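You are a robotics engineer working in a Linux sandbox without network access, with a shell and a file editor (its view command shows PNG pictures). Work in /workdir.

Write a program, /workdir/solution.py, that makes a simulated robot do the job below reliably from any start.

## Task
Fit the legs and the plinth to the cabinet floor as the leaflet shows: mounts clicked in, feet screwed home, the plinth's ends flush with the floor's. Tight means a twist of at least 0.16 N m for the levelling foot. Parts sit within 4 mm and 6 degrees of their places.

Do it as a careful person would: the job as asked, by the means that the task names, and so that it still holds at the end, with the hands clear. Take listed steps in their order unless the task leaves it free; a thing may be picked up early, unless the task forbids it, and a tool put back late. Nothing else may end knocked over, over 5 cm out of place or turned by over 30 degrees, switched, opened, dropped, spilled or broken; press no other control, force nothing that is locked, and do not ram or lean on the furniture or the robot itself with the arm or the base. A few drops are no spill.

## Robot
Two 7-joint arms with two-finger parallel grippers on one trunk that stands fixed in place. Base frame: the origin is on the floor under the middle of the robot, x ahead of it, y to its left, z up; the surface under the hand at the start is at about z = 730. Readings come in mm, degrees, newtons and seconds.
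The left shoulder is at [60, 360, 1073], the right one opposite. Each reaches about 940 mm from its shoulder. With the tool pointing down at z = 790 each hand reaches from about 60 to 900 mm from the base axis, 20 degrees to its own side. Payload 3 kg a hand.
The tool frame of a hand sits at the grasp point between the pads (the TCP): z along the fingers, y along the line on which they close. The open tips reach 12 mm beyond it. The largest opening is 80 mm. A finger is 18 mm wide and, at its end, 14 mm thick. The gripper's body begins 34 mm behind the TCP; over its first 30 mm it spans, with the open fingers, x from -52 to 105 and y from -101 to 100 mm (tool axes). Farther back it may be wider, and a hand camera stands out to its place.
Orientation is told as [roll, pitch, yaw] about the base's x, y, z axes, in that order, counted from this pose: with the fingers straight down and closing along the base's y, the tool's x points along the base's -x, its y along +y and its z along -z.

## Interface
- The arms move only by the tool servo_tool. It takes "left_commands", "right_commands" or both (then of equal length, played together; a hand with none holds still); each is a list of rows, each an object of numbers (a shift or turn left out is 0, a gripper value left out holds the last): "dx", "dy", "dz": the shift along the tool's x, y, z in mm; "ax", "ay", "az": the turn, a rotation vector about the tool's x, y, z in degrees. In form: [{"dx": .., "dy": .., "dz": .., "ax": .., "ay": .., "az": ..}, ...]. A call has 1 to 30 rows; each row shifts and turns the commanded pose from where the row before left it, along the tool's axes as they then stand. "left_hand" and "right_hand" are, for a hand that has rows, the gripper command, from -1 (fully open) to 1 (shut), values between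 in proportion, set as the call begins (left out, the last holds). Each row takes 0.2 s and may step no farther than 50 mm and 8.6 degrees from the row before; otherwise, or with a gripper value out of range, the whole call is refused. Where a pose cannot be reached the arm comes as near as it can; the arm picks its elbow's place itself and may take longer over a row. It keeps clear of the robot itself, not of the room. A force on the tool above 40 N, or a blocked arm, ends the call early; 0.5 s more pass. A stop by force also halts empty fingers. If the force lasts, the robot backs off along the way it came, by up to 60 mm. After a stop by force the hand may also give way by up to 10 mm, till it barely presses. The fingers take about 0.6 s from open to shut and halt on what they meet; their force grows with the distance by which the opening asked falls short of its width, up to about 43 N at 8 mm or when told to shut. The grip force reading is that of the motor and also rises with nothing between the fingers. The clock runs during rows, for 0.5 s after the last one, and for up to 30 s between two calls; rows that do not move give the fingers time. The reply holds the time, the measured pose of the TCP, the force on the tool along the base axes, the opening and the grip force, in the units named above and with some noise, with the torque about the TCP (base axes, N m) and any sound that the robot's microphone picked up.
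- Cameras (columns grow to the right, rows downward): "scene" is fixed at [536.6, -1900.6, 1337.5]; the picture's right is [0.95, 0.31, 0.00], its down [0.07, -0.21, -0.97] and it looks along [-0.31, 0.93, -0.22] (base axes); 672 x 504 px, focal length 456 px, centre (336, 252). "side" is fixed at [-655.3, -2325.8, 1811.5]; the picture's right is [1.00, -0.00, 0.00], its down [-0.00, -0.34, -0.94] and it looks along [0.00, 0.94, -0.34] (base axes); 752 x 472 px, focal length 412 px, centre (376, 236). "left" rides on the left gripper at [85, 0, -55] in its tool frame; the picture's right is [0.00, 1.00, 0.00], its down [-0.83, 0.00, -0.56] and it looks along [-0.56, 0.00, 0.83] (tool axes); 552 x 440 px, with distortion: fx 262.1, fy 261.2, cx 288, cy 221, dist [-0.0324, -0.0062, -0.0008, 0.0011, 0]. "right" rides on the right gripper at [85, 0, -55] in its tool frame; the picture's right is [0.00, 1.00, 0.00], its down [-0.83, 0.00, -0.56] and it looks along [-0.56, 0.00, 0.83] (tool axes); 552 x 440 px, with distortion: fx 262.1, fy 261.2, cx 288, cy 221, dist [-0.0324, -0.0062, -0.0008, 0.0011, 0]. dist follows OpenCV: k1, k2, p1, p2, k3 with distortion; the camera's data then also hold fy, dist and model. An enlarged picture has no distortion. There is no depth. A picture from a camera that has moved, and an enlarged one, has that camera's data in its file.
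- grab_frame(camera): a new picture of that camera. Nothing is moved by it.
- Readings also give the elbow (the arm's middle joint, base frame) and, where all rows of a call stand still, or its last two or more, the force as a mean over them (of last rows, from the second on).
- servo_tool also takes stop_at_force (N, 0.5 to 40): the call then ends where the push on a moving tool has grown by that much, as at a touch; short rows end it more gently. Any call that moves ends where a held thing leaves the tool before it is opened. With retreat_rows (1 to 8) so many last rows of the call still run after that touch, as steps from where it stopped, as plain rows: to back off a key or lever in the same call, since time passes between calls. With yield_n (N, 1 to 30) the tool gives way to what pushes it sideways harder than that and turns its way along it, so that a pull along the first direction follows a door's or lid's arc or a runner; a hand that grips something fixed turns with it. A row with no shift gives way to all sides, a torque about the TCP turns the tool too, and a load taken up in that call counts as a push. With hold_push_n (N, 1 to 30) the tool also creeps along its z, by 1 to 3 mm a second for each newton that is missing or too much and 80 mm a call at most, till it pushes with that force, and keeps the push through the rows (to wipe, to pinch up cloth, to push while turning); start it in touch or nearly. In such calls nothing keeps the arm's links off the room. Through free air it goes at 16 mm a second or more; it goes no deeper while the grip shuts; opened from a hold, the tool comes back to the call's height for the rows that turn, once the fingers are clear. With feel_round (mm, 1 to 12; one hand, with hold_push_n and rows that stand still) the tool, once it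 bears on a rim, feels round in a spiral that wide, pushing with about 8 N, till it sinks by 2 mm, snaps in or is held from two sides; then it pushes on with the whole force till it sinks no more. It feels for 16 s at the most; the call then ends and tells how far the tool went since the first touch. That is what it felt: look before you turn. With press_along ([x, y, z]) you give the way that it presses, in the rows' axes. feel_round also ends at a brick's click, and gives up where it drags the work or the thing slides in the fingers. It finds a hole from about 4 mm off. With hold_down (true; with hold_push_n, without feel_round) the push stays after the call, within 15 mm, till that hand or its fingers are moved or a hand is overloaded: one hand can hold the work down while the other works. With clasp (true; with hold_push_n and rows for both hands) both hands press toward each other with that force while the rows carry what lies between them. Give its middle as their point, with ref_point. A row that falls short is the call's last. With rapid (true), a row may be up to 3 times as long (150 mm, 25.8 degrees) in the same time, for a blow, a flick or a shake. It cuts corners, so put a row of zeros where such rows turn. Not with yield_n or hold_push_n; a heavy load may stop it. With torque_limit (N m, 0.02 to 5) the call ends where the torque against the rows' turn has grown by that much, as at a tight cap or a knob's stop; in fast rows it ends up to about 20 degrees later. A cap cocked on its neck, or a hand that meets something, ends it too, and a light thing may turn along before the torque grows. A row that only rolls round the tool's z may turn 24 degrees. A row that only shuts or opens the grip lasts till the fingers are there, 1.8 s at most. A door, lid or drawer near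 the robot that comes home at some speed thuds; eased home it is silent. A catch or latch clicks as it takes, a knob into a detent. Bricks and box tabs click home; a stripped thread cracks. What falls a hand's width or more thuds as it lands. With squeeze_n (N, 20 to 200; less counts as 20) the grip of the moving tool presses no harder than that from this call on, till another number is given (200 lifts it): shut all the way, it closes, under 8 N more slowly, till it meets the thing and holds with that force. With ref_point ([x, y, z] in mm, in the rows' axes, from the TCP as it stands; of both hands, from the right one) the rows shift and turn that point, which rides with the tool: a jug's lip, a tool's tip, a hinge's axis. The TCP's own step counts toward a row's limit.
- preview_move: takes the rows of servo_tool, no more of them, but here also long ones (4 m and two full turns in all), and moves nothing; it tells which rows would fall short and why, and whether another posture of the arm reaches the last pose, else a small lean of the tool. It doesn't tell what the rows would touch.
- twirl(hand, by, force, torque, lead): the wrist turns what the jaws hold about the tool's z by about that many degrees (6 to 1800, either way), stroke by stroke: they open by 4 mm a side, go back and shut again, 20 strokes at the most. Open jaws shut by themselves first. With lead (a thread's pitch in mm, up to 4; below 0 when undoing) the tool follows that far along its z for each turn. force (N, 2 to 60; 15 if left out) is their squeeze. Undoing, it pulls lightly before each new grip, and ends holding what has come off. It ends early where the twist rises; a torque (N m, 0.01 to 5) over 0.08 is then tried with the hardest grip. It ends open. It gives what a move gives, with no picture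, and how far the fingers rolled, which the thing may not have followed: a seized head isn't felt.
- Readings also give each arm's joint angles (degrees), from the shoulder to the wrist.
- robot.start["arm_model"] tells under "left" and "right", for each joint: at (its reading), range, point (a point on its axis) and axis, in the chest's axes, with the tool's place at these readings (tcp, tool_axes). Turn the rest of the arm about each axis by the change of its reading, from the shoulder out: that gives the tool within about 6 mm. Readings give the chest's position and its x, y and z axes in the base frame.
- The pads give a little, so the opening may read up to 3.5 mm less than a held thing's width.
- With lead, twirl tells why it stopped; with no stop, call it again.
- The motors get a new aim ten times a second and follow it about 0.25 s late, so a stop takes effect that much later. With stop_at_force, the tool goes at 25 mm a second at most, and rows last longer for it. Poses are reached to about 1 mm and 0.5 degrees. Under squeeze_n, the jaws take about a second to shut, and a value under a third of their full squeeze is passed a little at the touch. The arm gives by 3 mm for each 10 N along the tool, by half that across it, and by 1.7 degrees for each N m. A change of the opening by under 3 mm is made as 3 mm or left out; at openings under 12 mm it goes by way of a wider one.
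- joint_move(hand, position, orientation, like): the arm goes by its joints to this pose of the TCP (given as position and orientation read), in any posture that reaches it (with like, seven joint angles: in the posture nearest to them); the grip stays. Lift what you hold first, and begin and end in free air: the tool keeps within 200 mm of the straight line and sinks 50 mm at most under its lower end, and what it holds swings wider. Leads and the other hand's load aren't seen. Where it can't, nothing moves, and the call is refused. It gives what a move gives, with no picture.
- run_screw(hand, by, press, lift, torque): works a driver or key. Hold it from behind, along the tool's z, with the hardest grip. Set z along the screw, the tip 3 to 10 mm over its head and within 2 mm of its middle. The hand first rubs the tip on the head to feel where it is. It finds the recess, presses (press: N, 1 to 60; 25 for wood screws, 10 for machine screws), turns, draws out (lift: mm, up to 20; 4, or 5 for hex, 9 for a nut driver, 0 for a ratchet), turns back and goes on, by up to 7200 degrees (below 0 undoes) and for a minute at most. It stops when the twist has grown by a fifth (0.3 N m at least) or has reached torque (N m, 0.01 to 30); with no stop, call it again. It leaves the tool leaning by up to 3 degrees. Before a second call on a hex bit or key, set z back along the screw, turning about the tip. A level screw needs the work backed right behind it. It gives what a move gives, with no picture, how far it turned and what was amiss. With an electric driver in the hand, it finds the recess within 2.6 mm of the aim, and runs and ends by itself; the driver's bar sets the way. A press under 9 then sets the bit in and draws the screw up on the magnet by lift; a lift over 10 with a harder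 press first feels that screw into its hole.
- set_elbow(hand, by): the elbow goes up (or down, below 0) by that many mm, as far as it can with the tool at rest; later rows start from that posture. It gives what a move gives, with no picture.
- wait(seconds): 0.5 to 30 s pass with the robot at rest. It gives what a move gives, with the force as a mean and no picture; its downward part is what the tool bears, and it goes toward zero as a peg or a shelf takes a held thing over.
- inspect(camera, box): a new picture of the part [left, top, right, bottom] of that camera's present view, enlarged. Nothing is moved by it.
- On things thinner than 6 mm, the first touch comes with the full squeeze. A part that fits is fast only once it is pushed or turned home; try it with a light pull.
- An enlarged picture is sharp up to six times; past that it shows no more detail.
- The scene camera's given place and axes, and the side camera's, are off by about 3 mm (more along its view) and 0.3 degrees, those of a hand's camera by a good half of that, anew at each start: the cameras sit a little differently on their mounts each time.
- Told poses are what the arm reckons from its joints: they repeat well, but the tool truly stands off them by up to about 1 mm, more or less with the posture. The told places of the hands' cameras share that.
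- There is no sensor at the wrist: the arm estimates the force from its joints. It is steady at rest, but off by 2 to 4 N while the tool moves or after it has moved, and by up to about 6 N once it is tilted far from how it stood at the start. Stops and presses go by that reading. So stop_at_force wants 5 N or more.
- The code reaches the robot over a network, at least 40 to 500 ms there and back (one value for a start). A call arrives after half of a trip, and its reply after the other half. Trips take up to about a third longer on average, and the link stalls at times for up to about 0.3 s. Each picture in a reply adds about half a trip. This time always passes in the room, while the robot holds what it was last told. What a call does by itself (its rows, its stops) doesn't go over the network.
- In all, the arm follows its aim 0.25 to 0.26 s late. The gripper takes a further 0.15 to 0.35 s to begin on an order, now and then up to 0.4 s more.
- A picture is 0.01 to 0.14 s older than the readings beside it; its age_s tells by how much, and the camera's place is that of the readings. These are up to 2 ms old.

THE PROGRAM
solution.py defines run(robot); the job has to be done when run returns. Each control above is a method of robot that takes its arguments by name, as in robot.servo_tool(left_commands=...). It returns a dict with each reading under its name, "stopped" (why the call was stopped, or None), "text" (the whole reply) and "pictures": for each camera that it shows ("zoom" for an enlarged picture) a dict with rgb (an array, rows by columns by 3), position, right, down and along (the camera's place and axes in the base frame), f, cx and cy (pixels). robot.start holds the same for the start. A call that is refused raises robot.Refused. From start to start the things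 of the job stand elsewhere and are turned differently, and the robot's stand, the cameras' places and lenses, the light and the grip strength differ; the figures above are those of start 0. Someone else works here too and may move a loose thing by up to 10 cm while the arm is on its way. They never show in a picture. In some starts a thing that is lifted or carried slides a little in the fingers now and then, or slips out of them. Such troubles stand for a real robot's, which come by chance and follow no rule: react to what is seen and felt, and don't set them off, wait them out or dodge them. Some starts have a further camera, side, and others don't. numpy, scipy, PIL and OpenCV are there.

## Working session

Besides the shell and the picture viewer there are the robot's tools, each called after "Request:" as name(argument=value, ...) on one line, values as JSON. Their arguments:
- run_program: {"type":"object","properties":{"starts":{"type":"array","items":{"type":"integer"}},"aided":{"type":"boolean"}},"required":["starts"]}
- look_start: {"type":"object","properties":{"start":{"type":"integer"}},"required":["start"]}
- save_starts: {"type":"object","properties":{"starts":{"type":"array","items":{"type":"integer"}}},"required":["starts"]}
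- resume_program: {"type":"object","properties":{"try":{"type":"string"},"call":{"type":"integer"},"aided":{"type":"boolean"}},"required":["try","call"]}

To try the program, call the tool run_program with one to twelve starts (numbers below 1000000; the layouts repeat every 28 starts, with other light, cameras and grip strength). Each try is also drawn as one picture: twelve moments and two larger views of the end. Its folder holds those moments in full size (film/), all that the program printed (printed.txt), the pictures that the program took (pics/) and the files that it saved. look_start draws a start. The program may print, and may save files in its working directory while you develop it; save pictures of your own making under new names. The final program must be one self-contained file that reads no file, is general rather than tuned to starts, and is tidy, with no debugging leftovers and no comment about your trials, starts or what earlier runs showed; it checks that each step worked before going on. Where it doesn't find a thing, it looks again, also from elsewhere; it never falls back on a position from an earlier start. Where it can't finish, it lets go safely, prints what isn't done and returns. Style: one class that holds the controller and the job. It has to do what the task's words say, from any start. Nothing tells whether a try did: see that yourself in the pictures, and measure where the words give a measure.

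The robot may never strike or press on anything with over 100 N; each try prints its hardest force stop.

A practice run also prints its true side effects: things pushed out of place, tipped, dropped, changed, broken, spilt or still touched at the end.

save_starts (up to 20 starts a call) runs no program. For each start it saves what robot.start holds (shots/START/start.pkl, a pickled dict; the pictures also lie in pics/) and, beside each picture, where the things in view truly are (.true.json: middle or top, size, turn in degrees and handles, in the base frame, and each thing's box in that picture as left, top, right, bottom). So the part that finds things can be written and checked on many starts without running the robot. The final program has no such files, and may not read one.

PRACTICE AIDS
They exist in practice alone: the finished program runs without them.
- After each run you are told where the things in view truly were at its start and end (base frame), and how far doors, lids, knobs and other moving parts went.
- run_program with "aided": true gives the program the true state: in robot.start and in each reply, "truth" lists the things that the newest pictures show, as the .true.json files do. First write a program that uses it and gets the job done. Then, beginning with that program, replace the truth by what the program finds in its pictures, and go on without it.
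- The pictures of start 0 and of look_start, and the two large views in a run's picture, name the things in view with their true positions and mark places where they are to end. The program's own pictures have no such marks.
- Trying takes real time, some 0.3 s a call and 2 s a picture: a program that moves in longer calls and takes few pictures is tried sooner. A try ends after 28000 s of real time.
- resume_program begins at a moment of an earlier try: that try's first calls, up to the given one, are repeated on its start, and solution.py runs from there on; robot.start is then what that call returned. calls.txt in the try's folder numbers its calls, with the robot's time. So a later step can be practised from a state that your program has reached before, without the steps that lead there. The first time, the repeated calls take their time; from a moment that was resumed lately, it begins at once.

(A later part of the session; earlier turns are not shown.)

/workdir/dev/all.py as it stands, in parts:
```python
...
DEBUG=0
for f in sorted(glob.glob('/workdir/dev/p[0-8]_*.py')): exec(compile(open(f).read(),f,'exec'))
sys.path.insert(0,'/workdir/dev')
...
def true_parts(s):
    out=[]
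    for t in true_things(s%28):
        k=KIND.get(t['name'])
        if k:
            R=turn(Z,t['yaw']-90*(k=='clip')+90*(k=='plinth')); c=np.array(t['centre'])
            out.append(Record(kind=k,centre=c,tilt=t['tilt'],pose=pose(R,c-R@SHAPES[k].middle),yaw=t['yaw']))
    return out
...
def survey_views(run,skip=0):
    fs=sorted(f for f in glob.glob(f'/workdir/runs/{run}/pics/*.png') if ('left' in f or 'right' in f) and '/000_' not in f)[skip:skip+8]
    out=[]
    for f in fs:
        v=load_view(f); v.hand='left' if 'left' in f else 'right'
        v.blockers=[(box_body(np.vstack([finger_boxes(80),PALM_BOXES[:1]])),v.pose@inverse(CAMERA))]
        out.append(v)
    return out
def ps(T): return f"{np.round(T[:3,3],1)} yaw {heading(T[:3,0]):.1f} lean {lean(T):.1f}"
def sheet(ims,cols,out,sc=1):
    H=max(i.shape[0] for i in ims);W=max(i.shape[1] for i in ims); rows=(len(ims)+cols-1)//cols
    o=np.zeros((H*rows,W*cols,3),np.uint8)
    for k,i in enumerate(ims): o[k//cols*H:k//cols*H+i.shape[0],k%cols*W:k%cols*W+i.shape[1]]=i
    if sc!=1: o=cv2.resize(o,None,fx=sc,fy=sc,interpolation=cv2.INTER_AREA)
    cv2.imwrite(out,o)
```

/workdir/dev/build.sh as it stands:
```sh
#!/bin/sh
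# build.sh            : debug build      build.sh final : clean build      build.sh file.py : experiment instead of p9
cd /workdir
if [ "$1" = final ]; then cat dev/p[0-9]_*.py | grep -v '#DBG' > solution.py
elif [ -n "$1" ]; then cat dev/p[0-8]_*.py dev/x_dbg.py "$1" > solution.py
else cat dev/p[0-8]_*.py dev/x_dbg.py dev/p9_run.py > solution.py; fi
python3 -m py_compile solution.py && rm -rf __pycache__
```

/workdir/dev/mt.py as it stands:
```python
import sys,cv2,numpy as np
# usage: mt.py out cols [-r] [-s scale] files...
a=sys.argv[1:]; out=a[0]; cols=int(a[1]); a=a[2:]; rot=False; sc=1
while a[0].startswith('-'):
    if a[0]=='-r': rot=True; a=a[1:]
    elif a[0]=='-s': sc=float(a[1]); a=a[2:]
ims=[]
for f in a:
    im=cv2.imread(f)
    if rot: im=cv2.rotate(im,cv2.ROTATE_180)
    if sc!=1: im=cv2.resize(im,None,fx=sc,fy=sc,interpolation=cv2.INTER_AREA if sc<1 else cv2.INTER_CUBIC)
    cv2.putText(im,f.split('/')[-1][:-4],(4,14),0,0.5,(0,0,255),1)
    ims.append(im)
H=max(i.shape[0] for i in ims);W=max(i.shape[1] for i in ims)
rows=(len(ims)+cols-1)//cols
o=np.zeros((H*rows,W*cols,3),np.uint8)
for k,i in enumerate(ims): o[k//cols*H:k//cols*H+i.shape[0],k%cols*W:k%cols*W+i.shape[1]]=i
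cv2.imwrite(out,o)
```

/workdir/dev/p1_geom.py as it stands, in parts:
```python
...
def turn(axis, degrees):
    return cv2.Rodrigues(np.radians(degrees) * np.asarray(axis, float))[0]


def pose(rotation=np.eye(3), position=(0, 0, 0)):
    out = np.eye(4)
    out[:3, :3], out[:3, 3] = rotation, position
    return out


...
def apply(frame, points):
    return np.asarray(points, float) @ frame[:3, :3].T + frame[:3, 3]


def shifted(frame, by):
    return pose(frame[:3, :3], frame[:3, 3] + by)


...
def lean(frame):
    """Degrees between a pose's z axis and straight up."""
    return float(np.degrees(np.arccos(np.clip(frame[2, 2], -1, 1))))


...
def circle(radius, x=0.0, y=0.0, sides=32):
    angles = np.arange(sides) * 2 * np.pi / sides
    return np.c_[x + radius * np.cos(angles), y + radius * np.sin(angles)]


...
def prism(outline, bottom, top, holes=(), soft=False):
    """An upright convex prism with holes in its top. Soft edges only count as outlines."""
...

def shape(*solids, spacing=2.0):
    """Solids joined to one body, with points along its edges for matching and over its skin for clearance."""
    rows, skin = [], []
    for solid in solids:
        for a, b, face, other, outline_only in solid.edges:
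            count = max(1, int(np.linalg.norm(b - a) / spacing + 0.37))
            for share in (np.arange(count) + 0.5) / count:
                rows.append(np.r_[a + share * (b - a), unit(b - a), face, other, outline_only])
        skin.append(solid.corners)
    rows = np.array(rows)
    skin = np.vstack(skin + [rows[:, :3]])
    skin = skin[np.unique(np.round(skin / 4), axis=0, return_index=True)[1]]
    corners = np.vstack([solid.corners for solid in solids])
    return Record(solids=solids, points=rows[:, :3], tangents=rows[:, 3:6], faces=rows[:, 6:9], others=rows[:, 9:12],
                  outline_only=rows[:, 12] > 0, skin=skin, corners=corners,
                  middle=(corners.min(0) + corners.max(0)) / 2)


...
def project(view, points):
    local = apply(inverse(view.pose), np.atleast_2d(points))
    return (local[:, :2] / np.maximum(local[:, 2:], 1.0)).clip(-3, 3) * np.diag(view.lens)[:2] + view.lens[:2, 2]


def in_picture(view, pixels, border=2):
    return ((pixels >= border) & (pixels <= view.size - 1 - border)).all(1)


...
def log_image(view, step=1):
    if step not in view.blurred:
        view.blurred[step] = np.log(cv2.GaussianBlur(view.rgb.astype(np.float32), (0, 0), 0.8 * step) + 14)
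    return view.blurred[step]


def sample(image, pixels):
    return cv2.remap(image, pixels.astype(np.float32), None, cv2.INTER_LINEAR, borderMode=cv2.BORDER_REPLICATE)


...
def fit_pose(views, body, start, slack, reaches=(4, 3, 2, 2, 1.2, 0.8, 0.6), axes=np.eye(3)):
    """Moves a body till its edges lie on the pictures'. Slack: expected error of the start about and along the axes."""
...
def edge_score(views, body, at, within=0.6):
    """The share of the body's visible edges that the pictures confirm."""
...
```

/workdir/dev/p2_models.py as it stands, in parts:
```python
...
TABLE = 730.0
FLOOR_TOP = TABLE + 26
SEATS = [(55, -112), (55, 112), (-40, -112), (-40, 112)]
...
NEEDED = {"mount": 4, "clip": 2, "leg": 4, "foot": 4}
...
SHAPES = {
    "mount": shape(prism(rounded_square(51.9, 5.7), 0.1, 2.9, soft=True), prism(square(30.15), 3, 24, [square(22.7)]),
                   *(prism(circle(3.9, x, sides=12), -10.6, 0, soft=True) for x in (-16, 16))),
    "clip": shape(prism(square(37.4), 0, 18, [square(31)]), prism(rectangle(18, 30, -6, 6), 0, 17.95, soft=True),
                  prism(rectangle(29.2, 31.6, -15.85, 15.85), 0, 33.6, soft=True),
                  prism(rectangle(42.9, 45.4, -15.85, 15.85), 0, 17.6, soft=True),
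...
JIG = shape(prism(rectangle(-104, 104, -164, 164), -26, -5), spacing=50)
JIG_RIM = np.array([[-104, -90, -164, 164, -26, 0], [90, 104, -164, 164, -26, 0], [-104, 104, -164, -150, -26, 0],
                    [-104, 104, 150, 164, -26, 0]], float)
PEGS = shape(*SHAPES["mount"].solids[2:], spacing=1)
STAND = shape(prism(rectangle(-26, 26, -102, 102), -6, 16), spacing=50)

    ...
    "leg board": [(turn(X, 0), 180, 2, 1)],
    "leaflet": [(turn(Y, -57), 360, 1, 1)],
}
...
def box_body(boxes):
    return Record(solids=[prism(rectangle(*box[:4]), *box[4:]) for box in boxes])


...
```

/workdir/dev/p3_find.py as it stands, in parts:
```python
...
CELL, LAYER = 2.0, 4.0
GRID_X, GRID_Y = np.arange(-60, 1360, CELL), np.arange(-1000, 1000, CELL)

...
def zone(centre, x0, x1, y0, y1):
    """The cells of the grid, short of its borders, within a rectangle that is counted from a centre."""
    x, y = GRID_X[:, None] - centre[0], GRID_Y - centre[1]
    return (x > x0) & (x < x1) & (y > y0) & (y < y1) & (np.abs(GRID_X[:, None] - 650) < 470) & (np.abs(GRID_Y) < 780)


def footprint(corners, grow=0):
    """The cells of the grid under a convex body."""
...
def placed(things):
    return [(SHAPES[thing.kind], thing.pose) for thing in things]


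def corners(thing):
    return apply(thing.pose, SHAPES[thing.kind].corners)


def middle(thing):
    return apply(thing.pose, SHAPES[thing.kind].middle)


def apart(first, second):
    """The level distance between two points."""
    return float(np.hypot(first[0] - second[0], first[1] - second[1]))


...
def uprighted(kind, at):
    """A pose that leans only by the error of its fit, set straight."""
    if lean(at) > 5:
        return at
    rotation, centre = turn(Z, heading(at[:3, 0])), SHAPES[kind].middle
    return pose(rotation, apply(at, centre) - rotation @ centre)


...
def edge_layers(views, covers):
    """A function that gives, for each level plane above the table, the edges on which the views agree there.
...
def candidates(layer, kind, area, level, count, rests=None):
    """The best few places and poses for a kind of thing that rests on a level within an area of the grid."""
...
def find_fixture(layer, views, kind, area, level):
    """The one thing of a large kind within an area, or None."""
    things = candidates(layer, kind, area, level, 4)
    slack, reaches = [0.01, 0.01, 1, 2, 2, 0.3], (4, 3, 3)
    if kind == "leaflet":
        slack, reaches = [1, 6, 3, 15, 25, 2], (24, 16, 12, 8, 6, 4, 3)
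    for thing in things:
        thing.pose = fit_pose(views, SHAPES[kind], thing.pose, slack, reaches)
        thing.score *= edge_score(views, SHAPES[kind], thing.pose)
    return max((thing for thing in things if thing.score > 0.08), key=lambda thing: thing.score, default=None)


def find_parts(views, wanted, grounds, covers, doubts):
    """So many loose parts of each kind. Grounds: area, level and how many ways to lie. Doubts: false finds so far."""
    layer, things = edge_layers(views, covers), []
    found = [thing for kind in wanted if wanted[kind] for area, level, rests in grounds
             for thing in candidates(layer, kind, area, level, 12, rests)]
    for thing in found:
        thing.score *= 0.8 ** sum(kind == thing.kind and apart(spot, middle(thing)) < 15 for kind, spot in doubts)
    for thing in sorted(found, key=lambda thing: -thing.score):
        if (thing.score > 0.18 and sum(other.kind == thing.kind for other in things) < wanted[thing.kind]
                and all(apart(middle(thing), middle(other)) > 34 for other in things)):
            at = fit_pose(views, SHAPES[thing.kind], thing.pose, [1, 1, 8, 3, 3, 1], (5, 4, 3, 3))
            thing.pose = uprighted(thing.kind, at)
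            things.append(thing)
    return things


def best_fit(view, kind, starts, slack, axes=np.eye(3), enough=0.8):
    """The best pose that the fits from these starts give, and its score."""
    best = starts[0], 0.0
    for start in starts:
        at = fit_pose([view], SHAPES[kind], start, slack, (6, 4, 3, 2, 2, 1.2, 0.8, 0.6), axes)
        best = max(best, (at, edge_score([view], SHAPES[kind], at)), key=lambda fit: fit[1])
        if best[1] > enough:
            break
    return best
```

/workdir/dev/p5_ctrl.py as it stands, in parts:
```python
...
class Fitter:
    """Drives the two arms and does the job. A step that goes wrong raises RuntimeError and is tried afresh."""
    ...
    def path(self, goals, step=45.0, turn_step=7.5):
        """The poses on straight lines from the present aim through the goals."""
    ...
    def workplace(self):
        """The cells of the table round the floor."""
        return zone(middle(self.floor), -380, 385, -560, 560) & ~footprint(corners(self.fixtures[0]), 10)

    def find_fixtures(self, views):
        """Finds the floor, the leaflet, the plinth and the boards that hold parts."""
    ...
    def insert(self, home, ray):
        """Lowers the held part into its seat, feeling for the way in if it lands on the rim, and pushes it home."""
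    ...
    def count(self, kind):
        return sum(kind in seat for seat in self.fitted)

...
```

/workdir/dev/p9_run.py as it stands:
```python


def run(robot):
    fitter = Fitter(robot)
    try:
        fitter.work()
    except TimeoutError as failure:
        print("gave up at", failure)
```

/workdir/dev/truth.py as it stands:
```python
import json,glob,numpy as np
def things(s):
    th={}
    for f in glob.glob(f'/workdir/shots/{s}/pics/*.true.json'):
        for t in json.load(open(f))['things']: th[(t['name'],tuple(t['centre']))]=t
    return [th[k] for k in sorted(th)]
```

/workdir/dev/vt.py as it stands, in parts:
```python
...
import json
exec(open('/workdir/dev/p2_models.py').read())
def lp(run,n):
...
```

```bash
cd /workdir && python3 dev/mt.py /tmp/m.png 4 -s 0.6 runs/016_start20/f00{1,2,3,4,5,6,7,8,9}.jpg runs/016_start20/f01{0,1,2}.jpg
```

```text
(no output)
```

View /tmp/m.png

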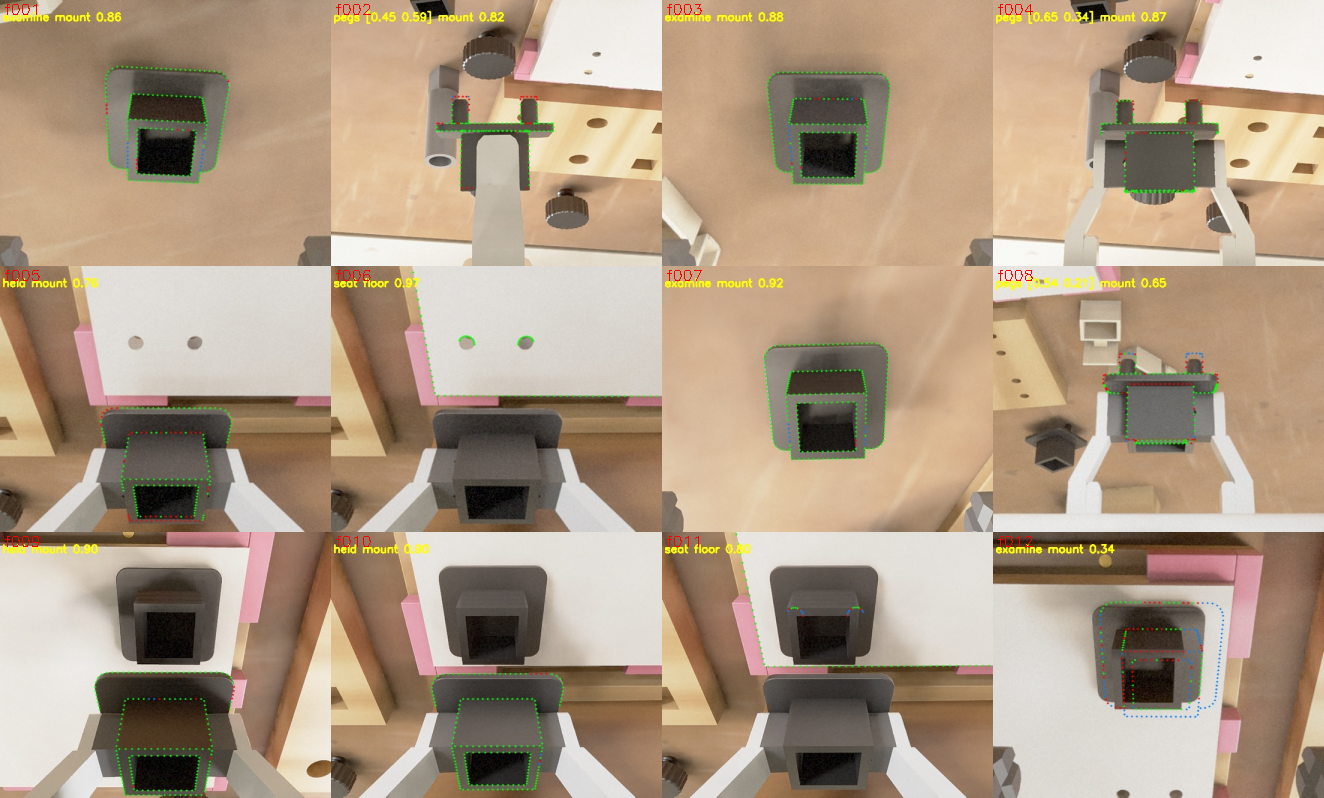

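```bash
cd /workdir
awk '$2>150 && $2<172' runs/016_start20/calls.txt; cat > dev/e6.py <<'E'


def run(robot):
    import os
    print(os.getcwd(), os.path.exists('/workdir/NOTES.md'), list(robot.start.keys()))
    def go(tag, rows, **k):
        r = robot.servo_tool(right_commands=rows, **k)
        print(tag, r['time'], r['right_position'], r['right_ft_force'], r['right_finger_gap'], r['stopped'], [x for x in r['text'].split('\n') if x.startswith('heard')])
        return r
    print(robot.start['right_position'], robot.start['right_ft_force'])
    go('still', [{}]*3)
    for i in range(5):
        go('up3', [{'dz': -3}, {}, {}])
    go('press', [{}]*6, hold_push_n=30)
    go('still', [{}]*3)
    go('up9', [{'dz': -9}, {}, {}])
    go('press', [{}]*10, hold_push_n=30)
    go('still', [{}]*3)
    go('open', [{}]*3, right_hand=0)
    go('still', [{}]*3)
    for i in range(6):
        go('up4', [{'dz': -4}, {}, {}])
E
dev/build.sh dev/e6.py
```

```text
81 150.7 s servo_tool
82 150.8 s preview_move
83 152.9 s servo_tool
84 153.0 s inspect
85 153.2 s preview_move
86 157.3 s servo_tool
87 157.4 s inspect
88 159.2 s servo_tool
89 162.1 s servo_tool
90 164.7 s servo_tool
91 167.7 s servo_tool
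92 169.2 s servo_tool
93 171.2 s servo_tool
94 171.3 s preview_move
```

Request:
resume_program(try="016_start20", call=90, aided=true)

```text
start 20: the program ran to its end; ended at 190 s after 19 calls; force stops 0; side effects: none; picture: runs/017_start20/film.png
truly, at the start (base frame, mm): cabinet leg middle [904.0, -201.0, 769.0], turned -90.0 degrees; cabinet leg middle [842.0, -41.0, 769.0], turned 73.0 degrees; cabinet leg middle [779.0, -184.0, 769.0], turned -37.0 degrees; cabinet leg middle [423.0, -252.0, 769.0], turned -112.0 degrees; plinth clip middle [495.0, 289.0, 747.0], turned -149.0 degrees; plinth clip middle [519.0, 196.0, 747.0], turned 169.0 degrees; plinth board middle [718.0, -56.0, 778.0], turned -89.0 degrees; leg mount middle [615.0, 414.0, 747.0], turned 27.0 degrees; levelling foot middle [454.0, -178.0, 744.0], turned 106.0 degrees; leg mount middle [390.0, -81.0, 747.0], turned 23.0 degrees; levelling foot middle [597.0, -493.0, 744.0], turned 48.0 degrees; leg mount middle [433.0, 148.0, 747.0], turned -25.0 degrees; levelling foot middle [825.0, -332.0, 744.0], turned 83.0 degrees; leg mount middle [824.0, 32.0, 747.0], turned 88.0 degrees; levelling foot middle [501.0, -431.0, 746.0], turned -3.0 degrees; cabinet floor middle [586.0, -50.0, 747.0], turned -90.0 degrees
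truly, at the end (base frame, mm): cabinet leg middle [904.0, -201.0, 769.0], turned -90.0 degrees; cabinet leg middle [842.0, -41.0, 769.0], turned 73.0 degrees; cabinet leg middle [779.0, -184.0, 769.0], turned -37.0 degrees; cabinet leg middle [423.0, -252.0, 769.0], turned -112.0 degrees; plinth clip middle [495.0, 289.0, 747.0], turned -149.0 degrees; plinth clip middle [519.0, 196.0, 747.0], turned 169.0 degrees; plinth board middle [718.0, -56.0, 778.0], turned -89.0 degrees; leg mount middle [615.0, 414.0, 747.0], turned 27.0 degrees; levelling foot middle [454.0, -178.0, 744.0], turned 106.0 degrees; leg mount middle [390.0, -81.0, 747.0], turned 23.0 degrees; levelling foot middle [597.0, -493.0, 744.0], turned 48.0 degrees; leg mount middle [641.0, -162.0, 763.0], turned -90.0 degrees; levelling foot middle [825.0, -332.0, 744.0], turned 83.0 degrees; leg mount middle [824.0, 32.0, 747.0], turned 88.0 degrees; levelling foot middle [501.0, -431.0, 746.0], turned -3.0 degrees; cabinet floor middle [586.0, -50.0, 747.0], turned -90.0 degrees
/workdir/runs/017_start20 True ['stopped', 'text', 'time', 'left_position', 'left_orientation', 'left_ft_force', 'left_mean force', 'left_ft_torque', 'left_finger_gap', 'left_grasp_force', 'left_joint angles', 'left_elbow', 'right_position', 'right_orientation', 'right_ft_force', 'right_mean force', 'right_ft_torque', 'right_finger_gap', 'right_grasp_force', 'right_joint angles', 'right_elbow', "right joints allow a turn about the tool's z of", 'chest position', 'chest axes', 'head pan, tilt', 'heard', 'truth', 'pictures', 'arm_model']
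[639.2, -161.6, 772.2] [-8.6, 1.3, 30.3]
still 165.8 [639.2, -161.6, 772.2] [-8.4, 1.4, 30.4] 30.0 None []
up3 167.0 [639.6, -161.6, 772.0] [-2.0, 2.6, 21.0] 30.0 None []
up3 168.1 [639.5, -161.6, 772.0] [0.3, 2.5, 14.3] 30.0 None []
up3 169.3 [639.5, -161.6, 772.0] [2.5, 2.9, 7.7] 30.0 None []
up3 170.5 [638.9, -161.7, 772.0] [1.9, 2.6, 3.8] 30.0 None []
up3 171.6 [638.6, -161.4, 772.2] [4.5, 3.1, -4.7] 30.0 None []
press 173.4 [638.6, -161.4, 772.0] [-8.1, 1.8, 30.6] 30.0 None []
still 174.5 [638.7, -161.3, 772.0] [-8.1, 1.7, 30.7] 30.0 None []
up9 175.7 [639.1, -161.4, 772.0] [0.8, 2.6, 9.3] 30.0 None []
press 178.3 [639.1, -161.4, 771.9] [-6.6, 1.9, 28.1] 30.0 None []
still 179.4 [639.1, -161.4, 771.9] [-6.6, 2.2, 27.8] 30.0 None []
open 181.8 [639.5, -161.4, 771.8] [0.2, 2.8, -0.6] 40.0 None []
still 183.0 [639.5, -161.4, 771.8] [0.2, 2.8, -0.6] 40.0 None []
up4 184.2 [639.7, -161.5, 771.1] [0.5, 3.4, 14.7] 40.0 None []
up4 185.3 [639.4, -161.4, 771.3] [2.3, 3.4, 6.9] 40.0 None []
up4 186.5 [637.6, -161.4, 771.5] [0.4, 2.7, -0.9] 40.0 None []
up4 187.7 [637.6, -161.6, 775.7] [0.6, 2.3, -1.0] 40.0 None []
up4 188.8 [637.1, -161.3, 779.3] [0.2, 2.3, -1.6] 40.0 None []
up4 190.0 [637.1, -161.5, 783.1] [0.6, 1.1, -2.7] 40.0 None []
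```

```bash
cd /workdir
cat > /tmp/t1.py <<'E'
import sys; sys.path.insert(0,'/workdir/dev')
exec(open('/workdir/dev/all.py').read())
ims=[]
for run,s in (('016_start25',25),('016_start0',0)):
    vs=survey_views(run)
    tp=[t for t in true_parts(s) if t.kind=='plinth'][0]
    sc=[]
    for v in vs:
        px=project(v,apply(tp.pose,SHAPES['plinth'].middle))[0]
        if in_picture(v,px[None],20)[0]:
            x0=int(np.clip(px[0]-130,0,552-260)); y0=int(np.clip(px[1]-90,0,440-180))
            ims.append(cv2.resize(v.rgb[y0:y0+180,x0:x0+260,::-1],None,fx=1.5,fy=1.5,interpolation=cv2.INTER_CUBIC))
    for dx in range(-15,16,3):
        at=fit_pose(vs,SHAPES['plinth'],shifted(tp.pose,[dx,0,0]),[0.01,0.01,1,2,2,0.3],(4,3,3))
        print(s,dx,np.round(at[:3,3]-tp.pose[:3,3],1),round(edge_score(vs,SHAPES['plinth'],at),2))
sheet(ims,4,'/tmp/m.png')
E
python3 /tmp/t1.py
```

```text
25 -15 [-15.2   1.8   0.1] 0.13
25 -12 [-12.3   1.1   0.8] 0.21
25 -9 [-8.8 -0.2 -0.3] 0.19
25 -6 [-6.5 -0.1  0.5] 0.17
25 -3 [-2.3 -0.6 -0.6] 0.21
25 0 [0.6 0.5 0.7] 0.41
25 3 [1.8 0.9 1.5] 0.47
25 6 [ 5.7 -0.8 -0.5] 0.3
25 9 [ 9.2 -1.2 -1.4] 0.25
25 12 [11.8  0.   1.3] 0.31
25 15 [15.2  0.2  0.1] 0.23
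0 -15 [-14.8   0.1   0. ] 0.18
0 -12 [-11.6   0.2  -0.3] 0.3
0 -9 [-9.4  0.6  0.4] 0.29
0 -6 [-5.3 -0.2 -0.5] 0.17
0 -3 [-2.4 -0.6  0.4] 0.38
0 0 [-0.6 -0.4  1.4] 0.59
0 3 [ 2.   0.2 -0.2] 0.32
0 6 [ 5.9 -0.4 -0.4] 0.17
0 9 [ 9.3 -0.2  0.2] 0.31
0 12 [11.5  0.1  0.5] 0.26
0 15 [14.8  1.2  0.2] 0.3
```

View /tmp/m.png

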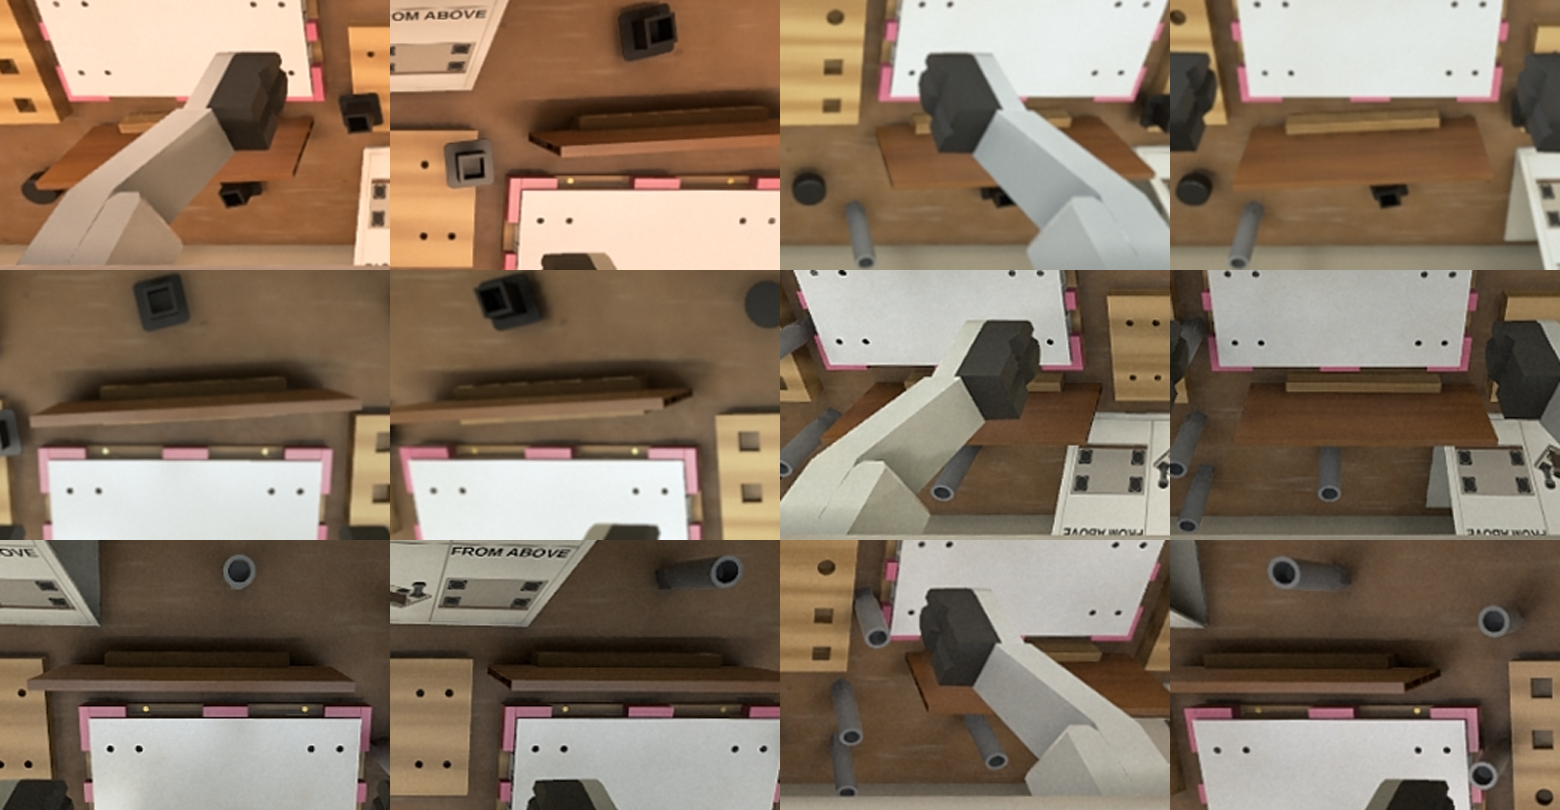

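```bash
cd /workdir && cat > /tmp/t2.py <<'E'
import sys; sys.path.insert(0,'/workdir/dev')
exec(open('/workdir/dev/all.py').read())
vs=survey_views('016_start0')
f=Fitter.__new__(Fitter); f.fitted=[{} for _ in SEATS]; f.doubts=[]
t=time.time(); f.find_fixtures(vs); print(time.time()-t)
for x in f.fixtures: print(x.kind,ps(x.pose),x.score)
covers = placed([f.plinth, f.fixtures[0]])+[(box_body(JIG_RIM), f.floor.pose)]
for cov in (covers,covers[:2]):
    layer=edge_layers(vs,cov)
    for kind in NEEDED:
        print(kind,[(np.round(middle(c)[:2]).astype(int).tolist(),int(lean(c.pose)),round(float(c.score),2)) for c in candidates(layer,kind,f.workplace(),TABLE+1,9)])
E
python3 /tmp/t2.py
```

```text
9.548388957977295
leaflet [779.4 500.4 735.7] yaw -1.3 lean 59.8 0.3350812
mount board [660.6 437.  730. ] yaw -0.1 lean 0.0 0.2696714
leg board [ 610.1 -124.5  730. ] yaw 0.1 lean 0.0 0.41543716
mount [([402, 182], 0, 0.41), ([400, 382], 0, 0.41), ([576, 580], 0, 0.37), ([688, 608], 0, 0.33), ([478, 462], 0, 0.23), ([714, -174], 180, 0.22), ([506, -76], 180, 0.2), ([716, 492], 180, 0.2), ([714, -74], 0, 0.2)]
clip [([472, 468], 0, 0.41), ([392, 270], 0, 0.39), ([724, 490], 0, 0.23), ([722, -80], 0, 0.22), ([708, -182], 0, 0.2), ([498, -82], 0, 0.2), ([724, 384], 0, 0.2), ([782, 276], 90, 0.2), ([498, -170], 0, 0.2)]
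leg [([830, 140], 0, 0.41), ([786, -50], 0, 0.4), ([890, -46], 0, 0.39), ([704, 366], 90, 0.25), ([596, 392], 90, 0.24), ([702, -186], 90, 0.23), ([702, -62], 90, 0.23), ([634, -34], 0, 0.22), ([700, 592], 180, 0.22)]
foot [([528, -266], 0, 0.58), ([356, -242], 0, 0.57), ([874, -164], 0, 0.57), ([418, -106], 0, 0.55), ([402, 382], 0, 0.31), ([406, 182], 0, 0.28), ([578, 578], 0, 0.26), ([486, 462], 0, 0.25), ([686, 602], 0, 0.23)]
mount [([402, 182], 0, 0.41), ([400, 382], 0, 0.41), ([576, 580], 0, 0.37), ([688, 608], 0, 0.33), ([478, 462], 0, 0.23), ([714, -174], 180, 0.22), ([722, 172], 180, 0.21), ([722, 110], 180, 0.21), ([506, -76], 180, 0.2)]
clip [([472, 468], 0, 0.41), ([392, 270], 0, 0.39), ([724, 490], 0, 0.23), ([722, -80], 0, 0.22), ([660, 288], 90, 0.2), ([708, -182], 0, 0.2), ([498, -82], 0, 0.2), ([708, 284], 90, 0.2), ([724, 384], 0, 0.2)]
leg [([830, 140], 0, 0.41), ([786, -50], 0, 0.4), ([634, -34], 0, 0.4), ([890, -46], 0, 0.39), ([704, 366], 90, 0.25), ([596, 392], 90, 0.24), ([702, -186], 90, 0.23), ([702, -62], 90, 0.23), ([700, 592], 180, 0.22)]
foot [([528, -266], 0, 0.58), ([356, -242], 0, 0.57), ([874, -164], 0, 0.57), ([418, -106], 0, 0.55), ([402, 382], 0, 0.31), ([406, 182], 0, 0.28), ([578, 578], 0, 0.26), ([486, 462], 0, 0.25), ([686, 602], 0, 0.23)]
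```

```bash
cd /workdir && cat dev/par.sh; cat dev/truth.py | head -40; cat > /tmp/t3.py <<'E'
import sys; sys.path.insert(0,'/workdir/dev')
exec(open('/workdir/dev/all.py').read())
cv2.setNumThreads(1)
run=sys.argv[1]; s=int(run.split('start')[1])
vs=survey_views(run)
f=Fitter.__new__(Fitter); f.fitted=[{} for _ in SEATS]; f.doubts=[]
f.find_fixtures(vs)
tp=true_parts(s)
covers = placed([f.plinth, f.fixtures[0]])
grounds = [(f.workplace(), TABLE + 1, None)]
for board in f.fixtures[1:]:
    under = footprint(corners(board))
    grounds += [(under, TABLE + 7, 1), (under, corners(board)[:, 2].max(), None)]
grounds.append((zone(middle(f.floor), -75, 75, -135, 135), FLOOR_TOP, None))
layer=edge_layers(vs,covers)
found=sorted([(t,g) for kind in NEEDED for g,(area,level,rests) in enumerate(grounds) for t in candidates(layer,kind,area,level,12,rests)],key=lambda t:-t[0].score)
kept=[];out=[]
for t,g in found:
    if all(apart(middle(t),middle(o))>34 for o in kept):
        kept.append(t)
        at=fit_pose(vs, SHAPES[t.kind], t.pose, [1, 1, 8, 3, 3, 1], (5, 4, 3, 3))
        e=edge_score(vs,SHAPES[t.kind],at)
        ok=any(q.kind==t.kind and apart(q.centre,middle(t))<15 for q in tp)
        out.append(f"{'' if ok else '!'}{t.kind[0]}{g}:{t.score*100:.0f}/{e*100:.0f}")
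        if len(kept)>21: break
print(run,' '.join(out))
E
ls runs | grep -E '^01[46]' | xargs -P2 -n1 python3 /tmp/t3.py
```

```text
#!/bin/sh
export OMP_NUM_THREADS=1
python3 $1 1 3 5 14 > /tmp/a.txt 2>&1 &
python3 $1 15 19 20 25 > /tmp/b.txt 2>&1
wait; cat /tmp/a.txt /tmp/b.txt
import json,glob,numpy as np
def things(s):
    th={}
    for f in glob.glob(f'/workdir/shots/{s}/pics/*.true.json'):
        for t in json.load(open(f))['things']: th[(t['name'],tuple(t['centre']))]=t
    return [th[k] for k in sorted(th)]
014_start14 f0:58/51 f0:54/68 f0:51/59 l0:46/51 l0:45/59 m1:44/46 l0:39/44 c0:37/45 c0:37/45 f0:36/63 m0:36/45 m0:35/40 l0:34/58 m0:29/45 !l0:27/40 !l0:26/21 !l0:26/28 !l0:25/21 !l0:24/22 !m0:24/30 !f0:23/24 !l2:22/18
014_start1 l0:52/48 f0:50/53 f0:48/53 f0:48/59 m1:47/43 f0:46/49 l0:44/54 m1:44/41 c0:40/50 m0:40/45 l0:39/40 c0:38/47 l0:36/43 m0:27/47 !l0:25/24 !l0:25/31 !c4:25/19 !l0:24/25 !f4:23/24 !l0:23/17 !l0:23/32 !l0:22/21
014_start15 f0:52/62 l0:51/59 m0:48/61 l0:48/47 f0:47/57 l0:46/46 f3:46/46 l0:45/57 f0:44/51 m0:43/63 c0:41/59 c0:39/50 m0:38/57 m0:27/57 !l0:26/49 !l0:25/33 !l0:24/26 !l0:24/26 !l2:24/35 !l0:22/38 !l0:21/27 !m0:21/23
014_start19 f0:55/58 f0:53/53 f0:52/61 f0:50/42 m0:48/49 c0:48/52 m1:46/51 l0:43/45 c0:42/47 l0:41/52 l0:40/45 m0:39/46 m0:36/45 l0:36/46 !l0:28/38 !l0:27/37 !m0:25/36 !l0:24/24 !l0:24/29 !l0:24/10 !l0:24/37 !c0:23/31
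014_start20 f0:56/62 f0:53/65 l0:50/52 m0:47/51 l0:43/54 f0:42/42 l0:42/54 c0:41/54 m0:41/48 c0:40/51 m0:40/55 l0:39/51 m0:38/49 f0:33/57 !l0:26/18 !l0:26/32 !l0:24/34 !m0:23/30 !f0:23/28 !l0:22/27 !m0:22/29 !l0:22/30
014_start25 f0:60/49 f0:57/60 m0:49/47 l0:48/48 f0:47/50 l0:46/47 m0:46/51 l0:44/46 c0:42/56 m1:42/47 c0:37/46 l0:33/38 m0:32/44 f0:28/45 !c0:25/9 !l0:25/16 !l0:24/29 !l0:24/38 !m0:24/35 !l0:23/36 !l0:23/30 !m0:23/26
014_start3 f0:59/65 f0:58/65 f0:56/67 m0:52/49 f0:52/71 l0:50/49 l0:44/49 m0:43/50 m0:43/59 l0:42/54 l3:42/53 m0:38/43 c0:35/46 c0:34/39 !l0:28/37 !l0:26/26 !m0:25/38 !l0:25/23 !l0:25/35 !l0:24/23 !m0:24/30 !m0:24/33
016_start0 f0:58/70 f0:57/68 f0:57/62 f0:55/67 m0:41/60 l0:41/47 c0:41/65 m0:41/57 l0:40/57 l0:40/55 l0:39/54 c0:39/54 m0:37/48 m0:33/53 !l0:25/29 !l0:24/39 !c0:23/29 !l0:23/37 !l0:23/35 !f0:23/12 !l0:22/30 !l0:22/16
016_start20 f0:57/57 f0:55/58 m0:49/50 l0:45/49 l0:43/51 l0:42/51 f0:41/45 c0:41/53 m0:39/47 c0:39/50 m0:39/51 l0:39/47 m0:37/48 f0:34/54 !l0:25/18 !m0:24/31 !l0:24/30 !l0:23/24 !l0:23/33 !l0:22/20 !l0:22/27 !c0:22/29
016_start25 f0:61/49 f0:56/59 m0:49/48 l0:49/50 f0:47/45 l0:45/47 m0:45/49 l0:43/48 m1:42/51 c0:41/55 c0:37/46 m0:32/43 l0:31/39 f0:28/46 !l0:26/27 !c0:25/10 !c0:24/10 !l0:24/38 !l0:24/23 !m0:23/34 !m0:23/33 !l0:23/34Traceback (most recent call last):
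  File "/tmp/t3.py", line 7, in <module>
    f.find_fixtures(vs)
    ~~~~~~~~~~~~~~~^^^^
  File "/workdir/dev/p5_ctrl.py", line 189, in find_fixtures
    leaflet = floor and find_fixture(layer, views, "leaflet", zone(middle(floor), 150, 400, -600, 600), TABLE + 2)
                        ~~~~~~~~~~~~^^^^^^^^^^^^^^^^^^^^^^^^^^^^^^^^^^^^^^^^^^^^^^^^^^^^^^^^^^^^^^^^^^^^^^^^^^^^^^
  File "/workdir/dev/p3_find.py", line 143, in find_fixture
    things = candidates(layer, kind, area, level, 4)
  File "/workdir/dev/p3_find.py", line 132, in candidates
    score = weight * match_from_above(layer, kind, poses[-1], box) * area[box]
                     ~~~~~~~~~~~~~~~~^^^^^^^^^^^^^^^^^^^^^^^^^^^^^
  File "/workdir/dev/p3_find.py", line 121, in match_from_above
    total += mark[0] * window[0] + mark[1] * window[1]
ValueError: operands could not be broadcast together with shapes (125,565) (125,564) (125,565) 
```

```bash
cd /workdir && python3 - <<'E'
import re
def sub(f,a,b,n=1):
    s=open(f).read(); assert s.count(a)>=1,(f,a); open(f,'w').write(s.replace(a,b) if n==0 else s.replace(a,b,n))
f='dev/p2_models.py'
sub(f,'''JIG_RIM = np.array([[-104, -90, -164, 164, -26, 0], [90, 104, -164, 164, -26, 0], [-104, 104, -164, -150, -26, 0],
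                    [-104, 104, 150, 164, -26, 0]], float)
PEGS = shape(*SHAPES["mount"].solids[2:], spacing=1)
''','')
sub(f,'"leaflet": [(turn(Y, -57), 360, 1, 1)]','"leaflet": [(turn(Z, -25) @ turn(Y, -57), 50, 1, 1)]')
f='dev/p3_find.py'
sub(f,'np.arange(-1000, 1000, CELL)','np.arange(-1040, 1040, CELL)')
sub(f,'''    slack, reaches = [0.01, 0.01, 1, 2, 2, 0.3], (4, 3, 3)
''','''    slack, reaches = [0.01, 0.01, 1, 2, 2, 0.3], (4, 3, 3)
    if kind == "plinth":
        things = [Record(kind=kind, score=thing.score, pose=thing.pose @ pose(position=across * X))
                  for thing in things[:2] for across in range(-12, 13, 3)]
''')
s=open(f).read()
a=s.index('    for thing in sorted(found, key=lambda thing: -thing.score):\n        if (thing.score > 0.18')
b=s.index('def best_fit')
s=s[:a]+'''    for thing in sorted(found, key=lambda thing: -thing.score):
        if len(things) < sum(wanted.values()) + 8 and all(apart(middle(thing), middle(other)) > 34 for other in things):
            things.append(thing)
    for thing in things:
        at = fit_pose(views, SHAPES[thing.kind], thing.pose, [1, 1, 8, 3, 3, 1], (5, 4, 3, 3))
        thing.pose = uprighted(thing.kind, at)
        thing.score *= np.sqrt(edge_score(views, SHAPES[thing.kind], at))
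    things.sort(key=lambda thing: -thing.score)
    return [thing for kind, count in wanted.items()
            for thing in [thing for thing in things if thing.kind == kind and thing.score > 0.11][:count]]


'''+s[b:]
s+='''

def unlikeness_of_pegs(view, at):
    """How far the colour where a mount's pegs should be is from that of its socket."""
    def colour(points):
        return np.median(sample(log_image(view), project(view, apply(at, points))[None])[0], axis=0)

    socket = colour([(x, y, 5) for x in (-13, 13) for y in (-13, 13)])
    return max(np.abs(colour([(x, 0, z) for z in range(-8, -3)]) - socket).mean() for x in (-16, 16))
'''
open(f,'w').write(s)
E
cat > /tmp/t4.py <<'E'
import sys; sys.path.insert(0,'/workdir/dev')
exec(open('/workdir/dev/all.py').read())
def loadf(f):
    w,tag,kind,at,score,start=pickle.load(open(f,'rb')); w.rgb=cv2.imdecode(w.rgb,1); return w,tag,kind,at,score,start
for f in sorted(glob.glob('/workdir/runs/016*/f*.pkl')):
    v,tag,kind,at,score,start=loadf(f)
    if tag.startswith('pegs'): print(f[-20:],tag,[round(float(unlikeness_of_pegs(v,at@pose(turn(Z,s)))),2) for s in (0,90)], np.round(project(v,at[:3,3])))
E
python3 /tmp/t4.py; cat >> dev/all.py <<'E'
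def loadf(f):
    w,tag,kind,at,score,start=pickle.load(open(f,'rb')); w.rgb=cv2.imdecode(w.rgb,1); return w,tag,kind,at,score,start
E
```

```text
/016_start0/f002.pkl pegs [0.24 0.58] [0.03, 0.85] [[273. 217.]]
/016_start0/f006.pkl pegs [0.38 0.68] [0.28, 0.51] [[278. 173.]]
/016_start0/f016.pkl pegs [0.16 0.72] [0.24, 1.12] [[276. 210.]]
016_start20/f002.pkl pegs [0.45 0.59] [0.05, 1.26] [[272. 205.]]
016_start20/f004.pkl pegs [0.65 0.34] [0.1, 1.3] [[277. 213.]]
016_start20/f008.pkl pegs [0.54 0.21] [0.26, 0.74] [[279. 190.]]
016_start20/f015.pkl pegs [0.63 0.32] [0.26, 0.15] [[281. 186.]]
016_start20/f028.pkl pegs [0.42 0.72] [0.19, 0.29] [[273. 200.]]
016_start25/f002.pkl pegs [0.64 0.29] [0.12, 1.03] [[289. 212.]]
```

```bash
cd /workdir && python3 dev/mt.py /tmp/m.png 3 -s 0.8 runs/016_start0/f00{2,6}.jpg runs/016_start0/f016.jpg runs/016_start20/f0{15,28}.jpg runs/016_start25/f002.jpg
```

```text
(no output)
```

View /tmp/m.png

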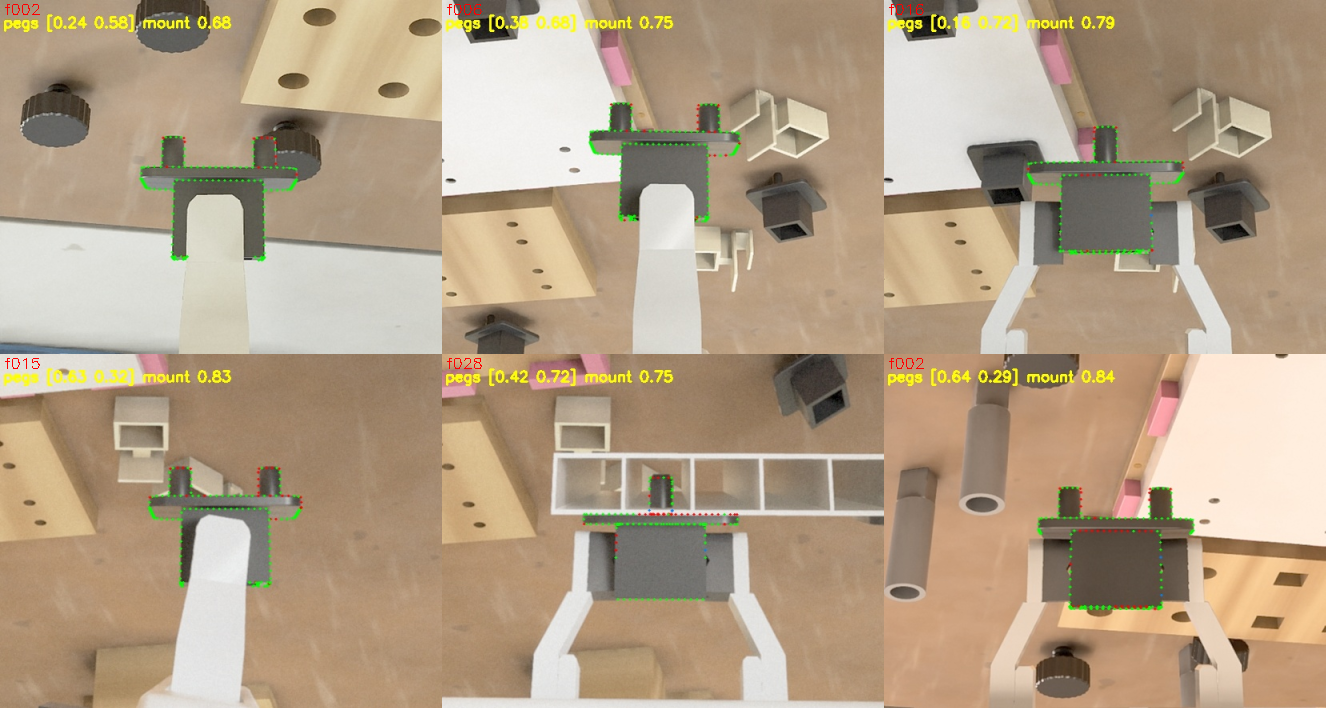

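```bash
cd /workdir && python3 - <<'E'
f='dev/p3_find.py'
s=open(f).read()
a=s.index('def unlikeness_of_pegs')
s=s[:a]+'''def unlikeness_of_pegs(view, at):
    """How far the colour where a mount's pegs should be is from that of its body."""
    def colour(points):
        return np.median(sample(log_image(view), project(view, apply(at, points))[None])[0], axis=0)

    body = colour(0.8 * SHAPES["mount"].points)
    return max(np.abs(colour([(x, 0, z) for z in (-9, -8, -7)]) - body).mean() for x in (-16, 16))
'''
open(f,'w').write(s)
E
python3 /tmp/t4.py
```

```text
/016_start0/f002.pkl pegs [0.24 0.58] [0.16, 0.7] [[273. 217.]]
/016_start0/f006.pkl pegs [0.38 0.68] [0.37, 0.42] [[278. 173.]]
/016_start0/f016.pkl pegs [0.16 0.72] [0.27, 1.01] [[276. 210.]]
016_start20/f002.pkl pegs [0.45 0.59] [0.28, 0.77] [[272. 205.]]
016_start20/f004.pkl pegs [0.65 0.34] [0.19, 1.15] [[277. 213.]]
016_start20/f008.pkl pegs [0.54 0.21] [0.27, 0.59] [[279. 190.]]
016_start20/f015.pkl pegs [0.63 0.32] [0.4, 0.19] [[281. 186.]]
016_start20/f028.pkl pegs [0.42 0.72] [0.36, 0.15] [[273. 200.]]
016_start25/f002.pkl pegs [0.64 0.29] [0.22, 0.77] [[289. 212.]]
```

```bash
cd /workdir && python3 - <<'E'
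f='dev/p3_find.py'
s=open(f).read()
a=s.index('\n\ndef unlikeness_of_pegs')
open(f,'w').write(s[:a])
f='dev/p1_geom.py'
s=open(f).read()
s=s.replace('''def shape(*solids''','''def rod(radius, x, bottom, top):
    """An upright cylinder of which only the sides count as edges."""
    solid = prism(circle(radius, x, sides=16), bottom, top)
    solid.edges = solid.edges[2::3]
    return solid


def shape(*solids''')
open(f,'w').write(s)
f='dev/p2_models.py'
s=open(f).read()
s=s.replace('STAND = shape','PEGS = shape(rod(3.9, -16, -9.5, -3), rod(3.9, 16, -9.5, -3), spacing=0.4)\nSTAND = shape')
open(f,'w').write(s)
E
cat > /tmp/t4.py <<'E'
import sys; sys.path.insert(0,'/workdir/dev')
exec(open('/workdir/dev/all.py').read())
for f in sorted(glob.glob('/workdir/runs/0*/f*.pkl')):
    v,tag,kind,at,score,start=loadf(f)
    if tag.startswith('pegs'): print(f[-20:],tag,[[round(edge_score([v],PEGS,at@pose(turn(Z,s)),w),2) for s in (0,90)] for w in (0.5,0.8,1.2)])
E
python3 /tmp/t4.py
```

```text
Traceback (most recent call last):
  File "/tmp/t4.py", line 4, in <module>
    v,tag,kind,at,score,start=loadf(f)
                              ~~~~~^^^
  File "<string>", line 33, in loadf
ValueError: too many values to unpack (expected 6)
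```

```bash
cd /workdir && sed -i 's#runs/0\*/f\*.pkl#runs/016*/f[0-9]*.pkl#' /tmp/t4.py && python3 /tmp/t4.py
```

```text
/016_start0/f002.pkl pegs [0.24 0.58] [[0.81, 0.08], [0.91, 0.09], [0.96, 0.11]]
/016_start0/f006.pkl pegs [0.38 0.68] [[0.82, 0.3], [0.91, 0.39], [0.96, 0.45]]
/016_start0/f016.pkl pegs [0.16 0.72] [[0.83, 0.09], [0.92, 0.12], [0.96, 0.16]]
016_start20/f002.pkl pegs [0.45 0.59] [[0.77, 0.11], [0.86, 0.16], [0.92, 0.2]]
016_start20/f004.pkl pegs [0.65 0.34] [[0.86, 0.24], [0.94, 0.27], [0.97, 0.31]]
016_start20/f008.pkl pegs [0.54 0.21] [[0.54, 0.15], [0.68, 0.21], [0.78, 0.26]]
016_start20/f015.pkl pegs [0.63 0.32] [[0.79, 0.16], [0.9, 0.22], [0.94, 0.27]]
016_start20/f028.pkl pegs [0.42 0.72] [[0.9, 0.36], [0.95, 0.47], [0.98, 0.53]]
016_start25/f002.pkl pegs [0.64 0.29] [[0.83, 0.11], [0.92, 0.19], [0.96, 0.26]]
```

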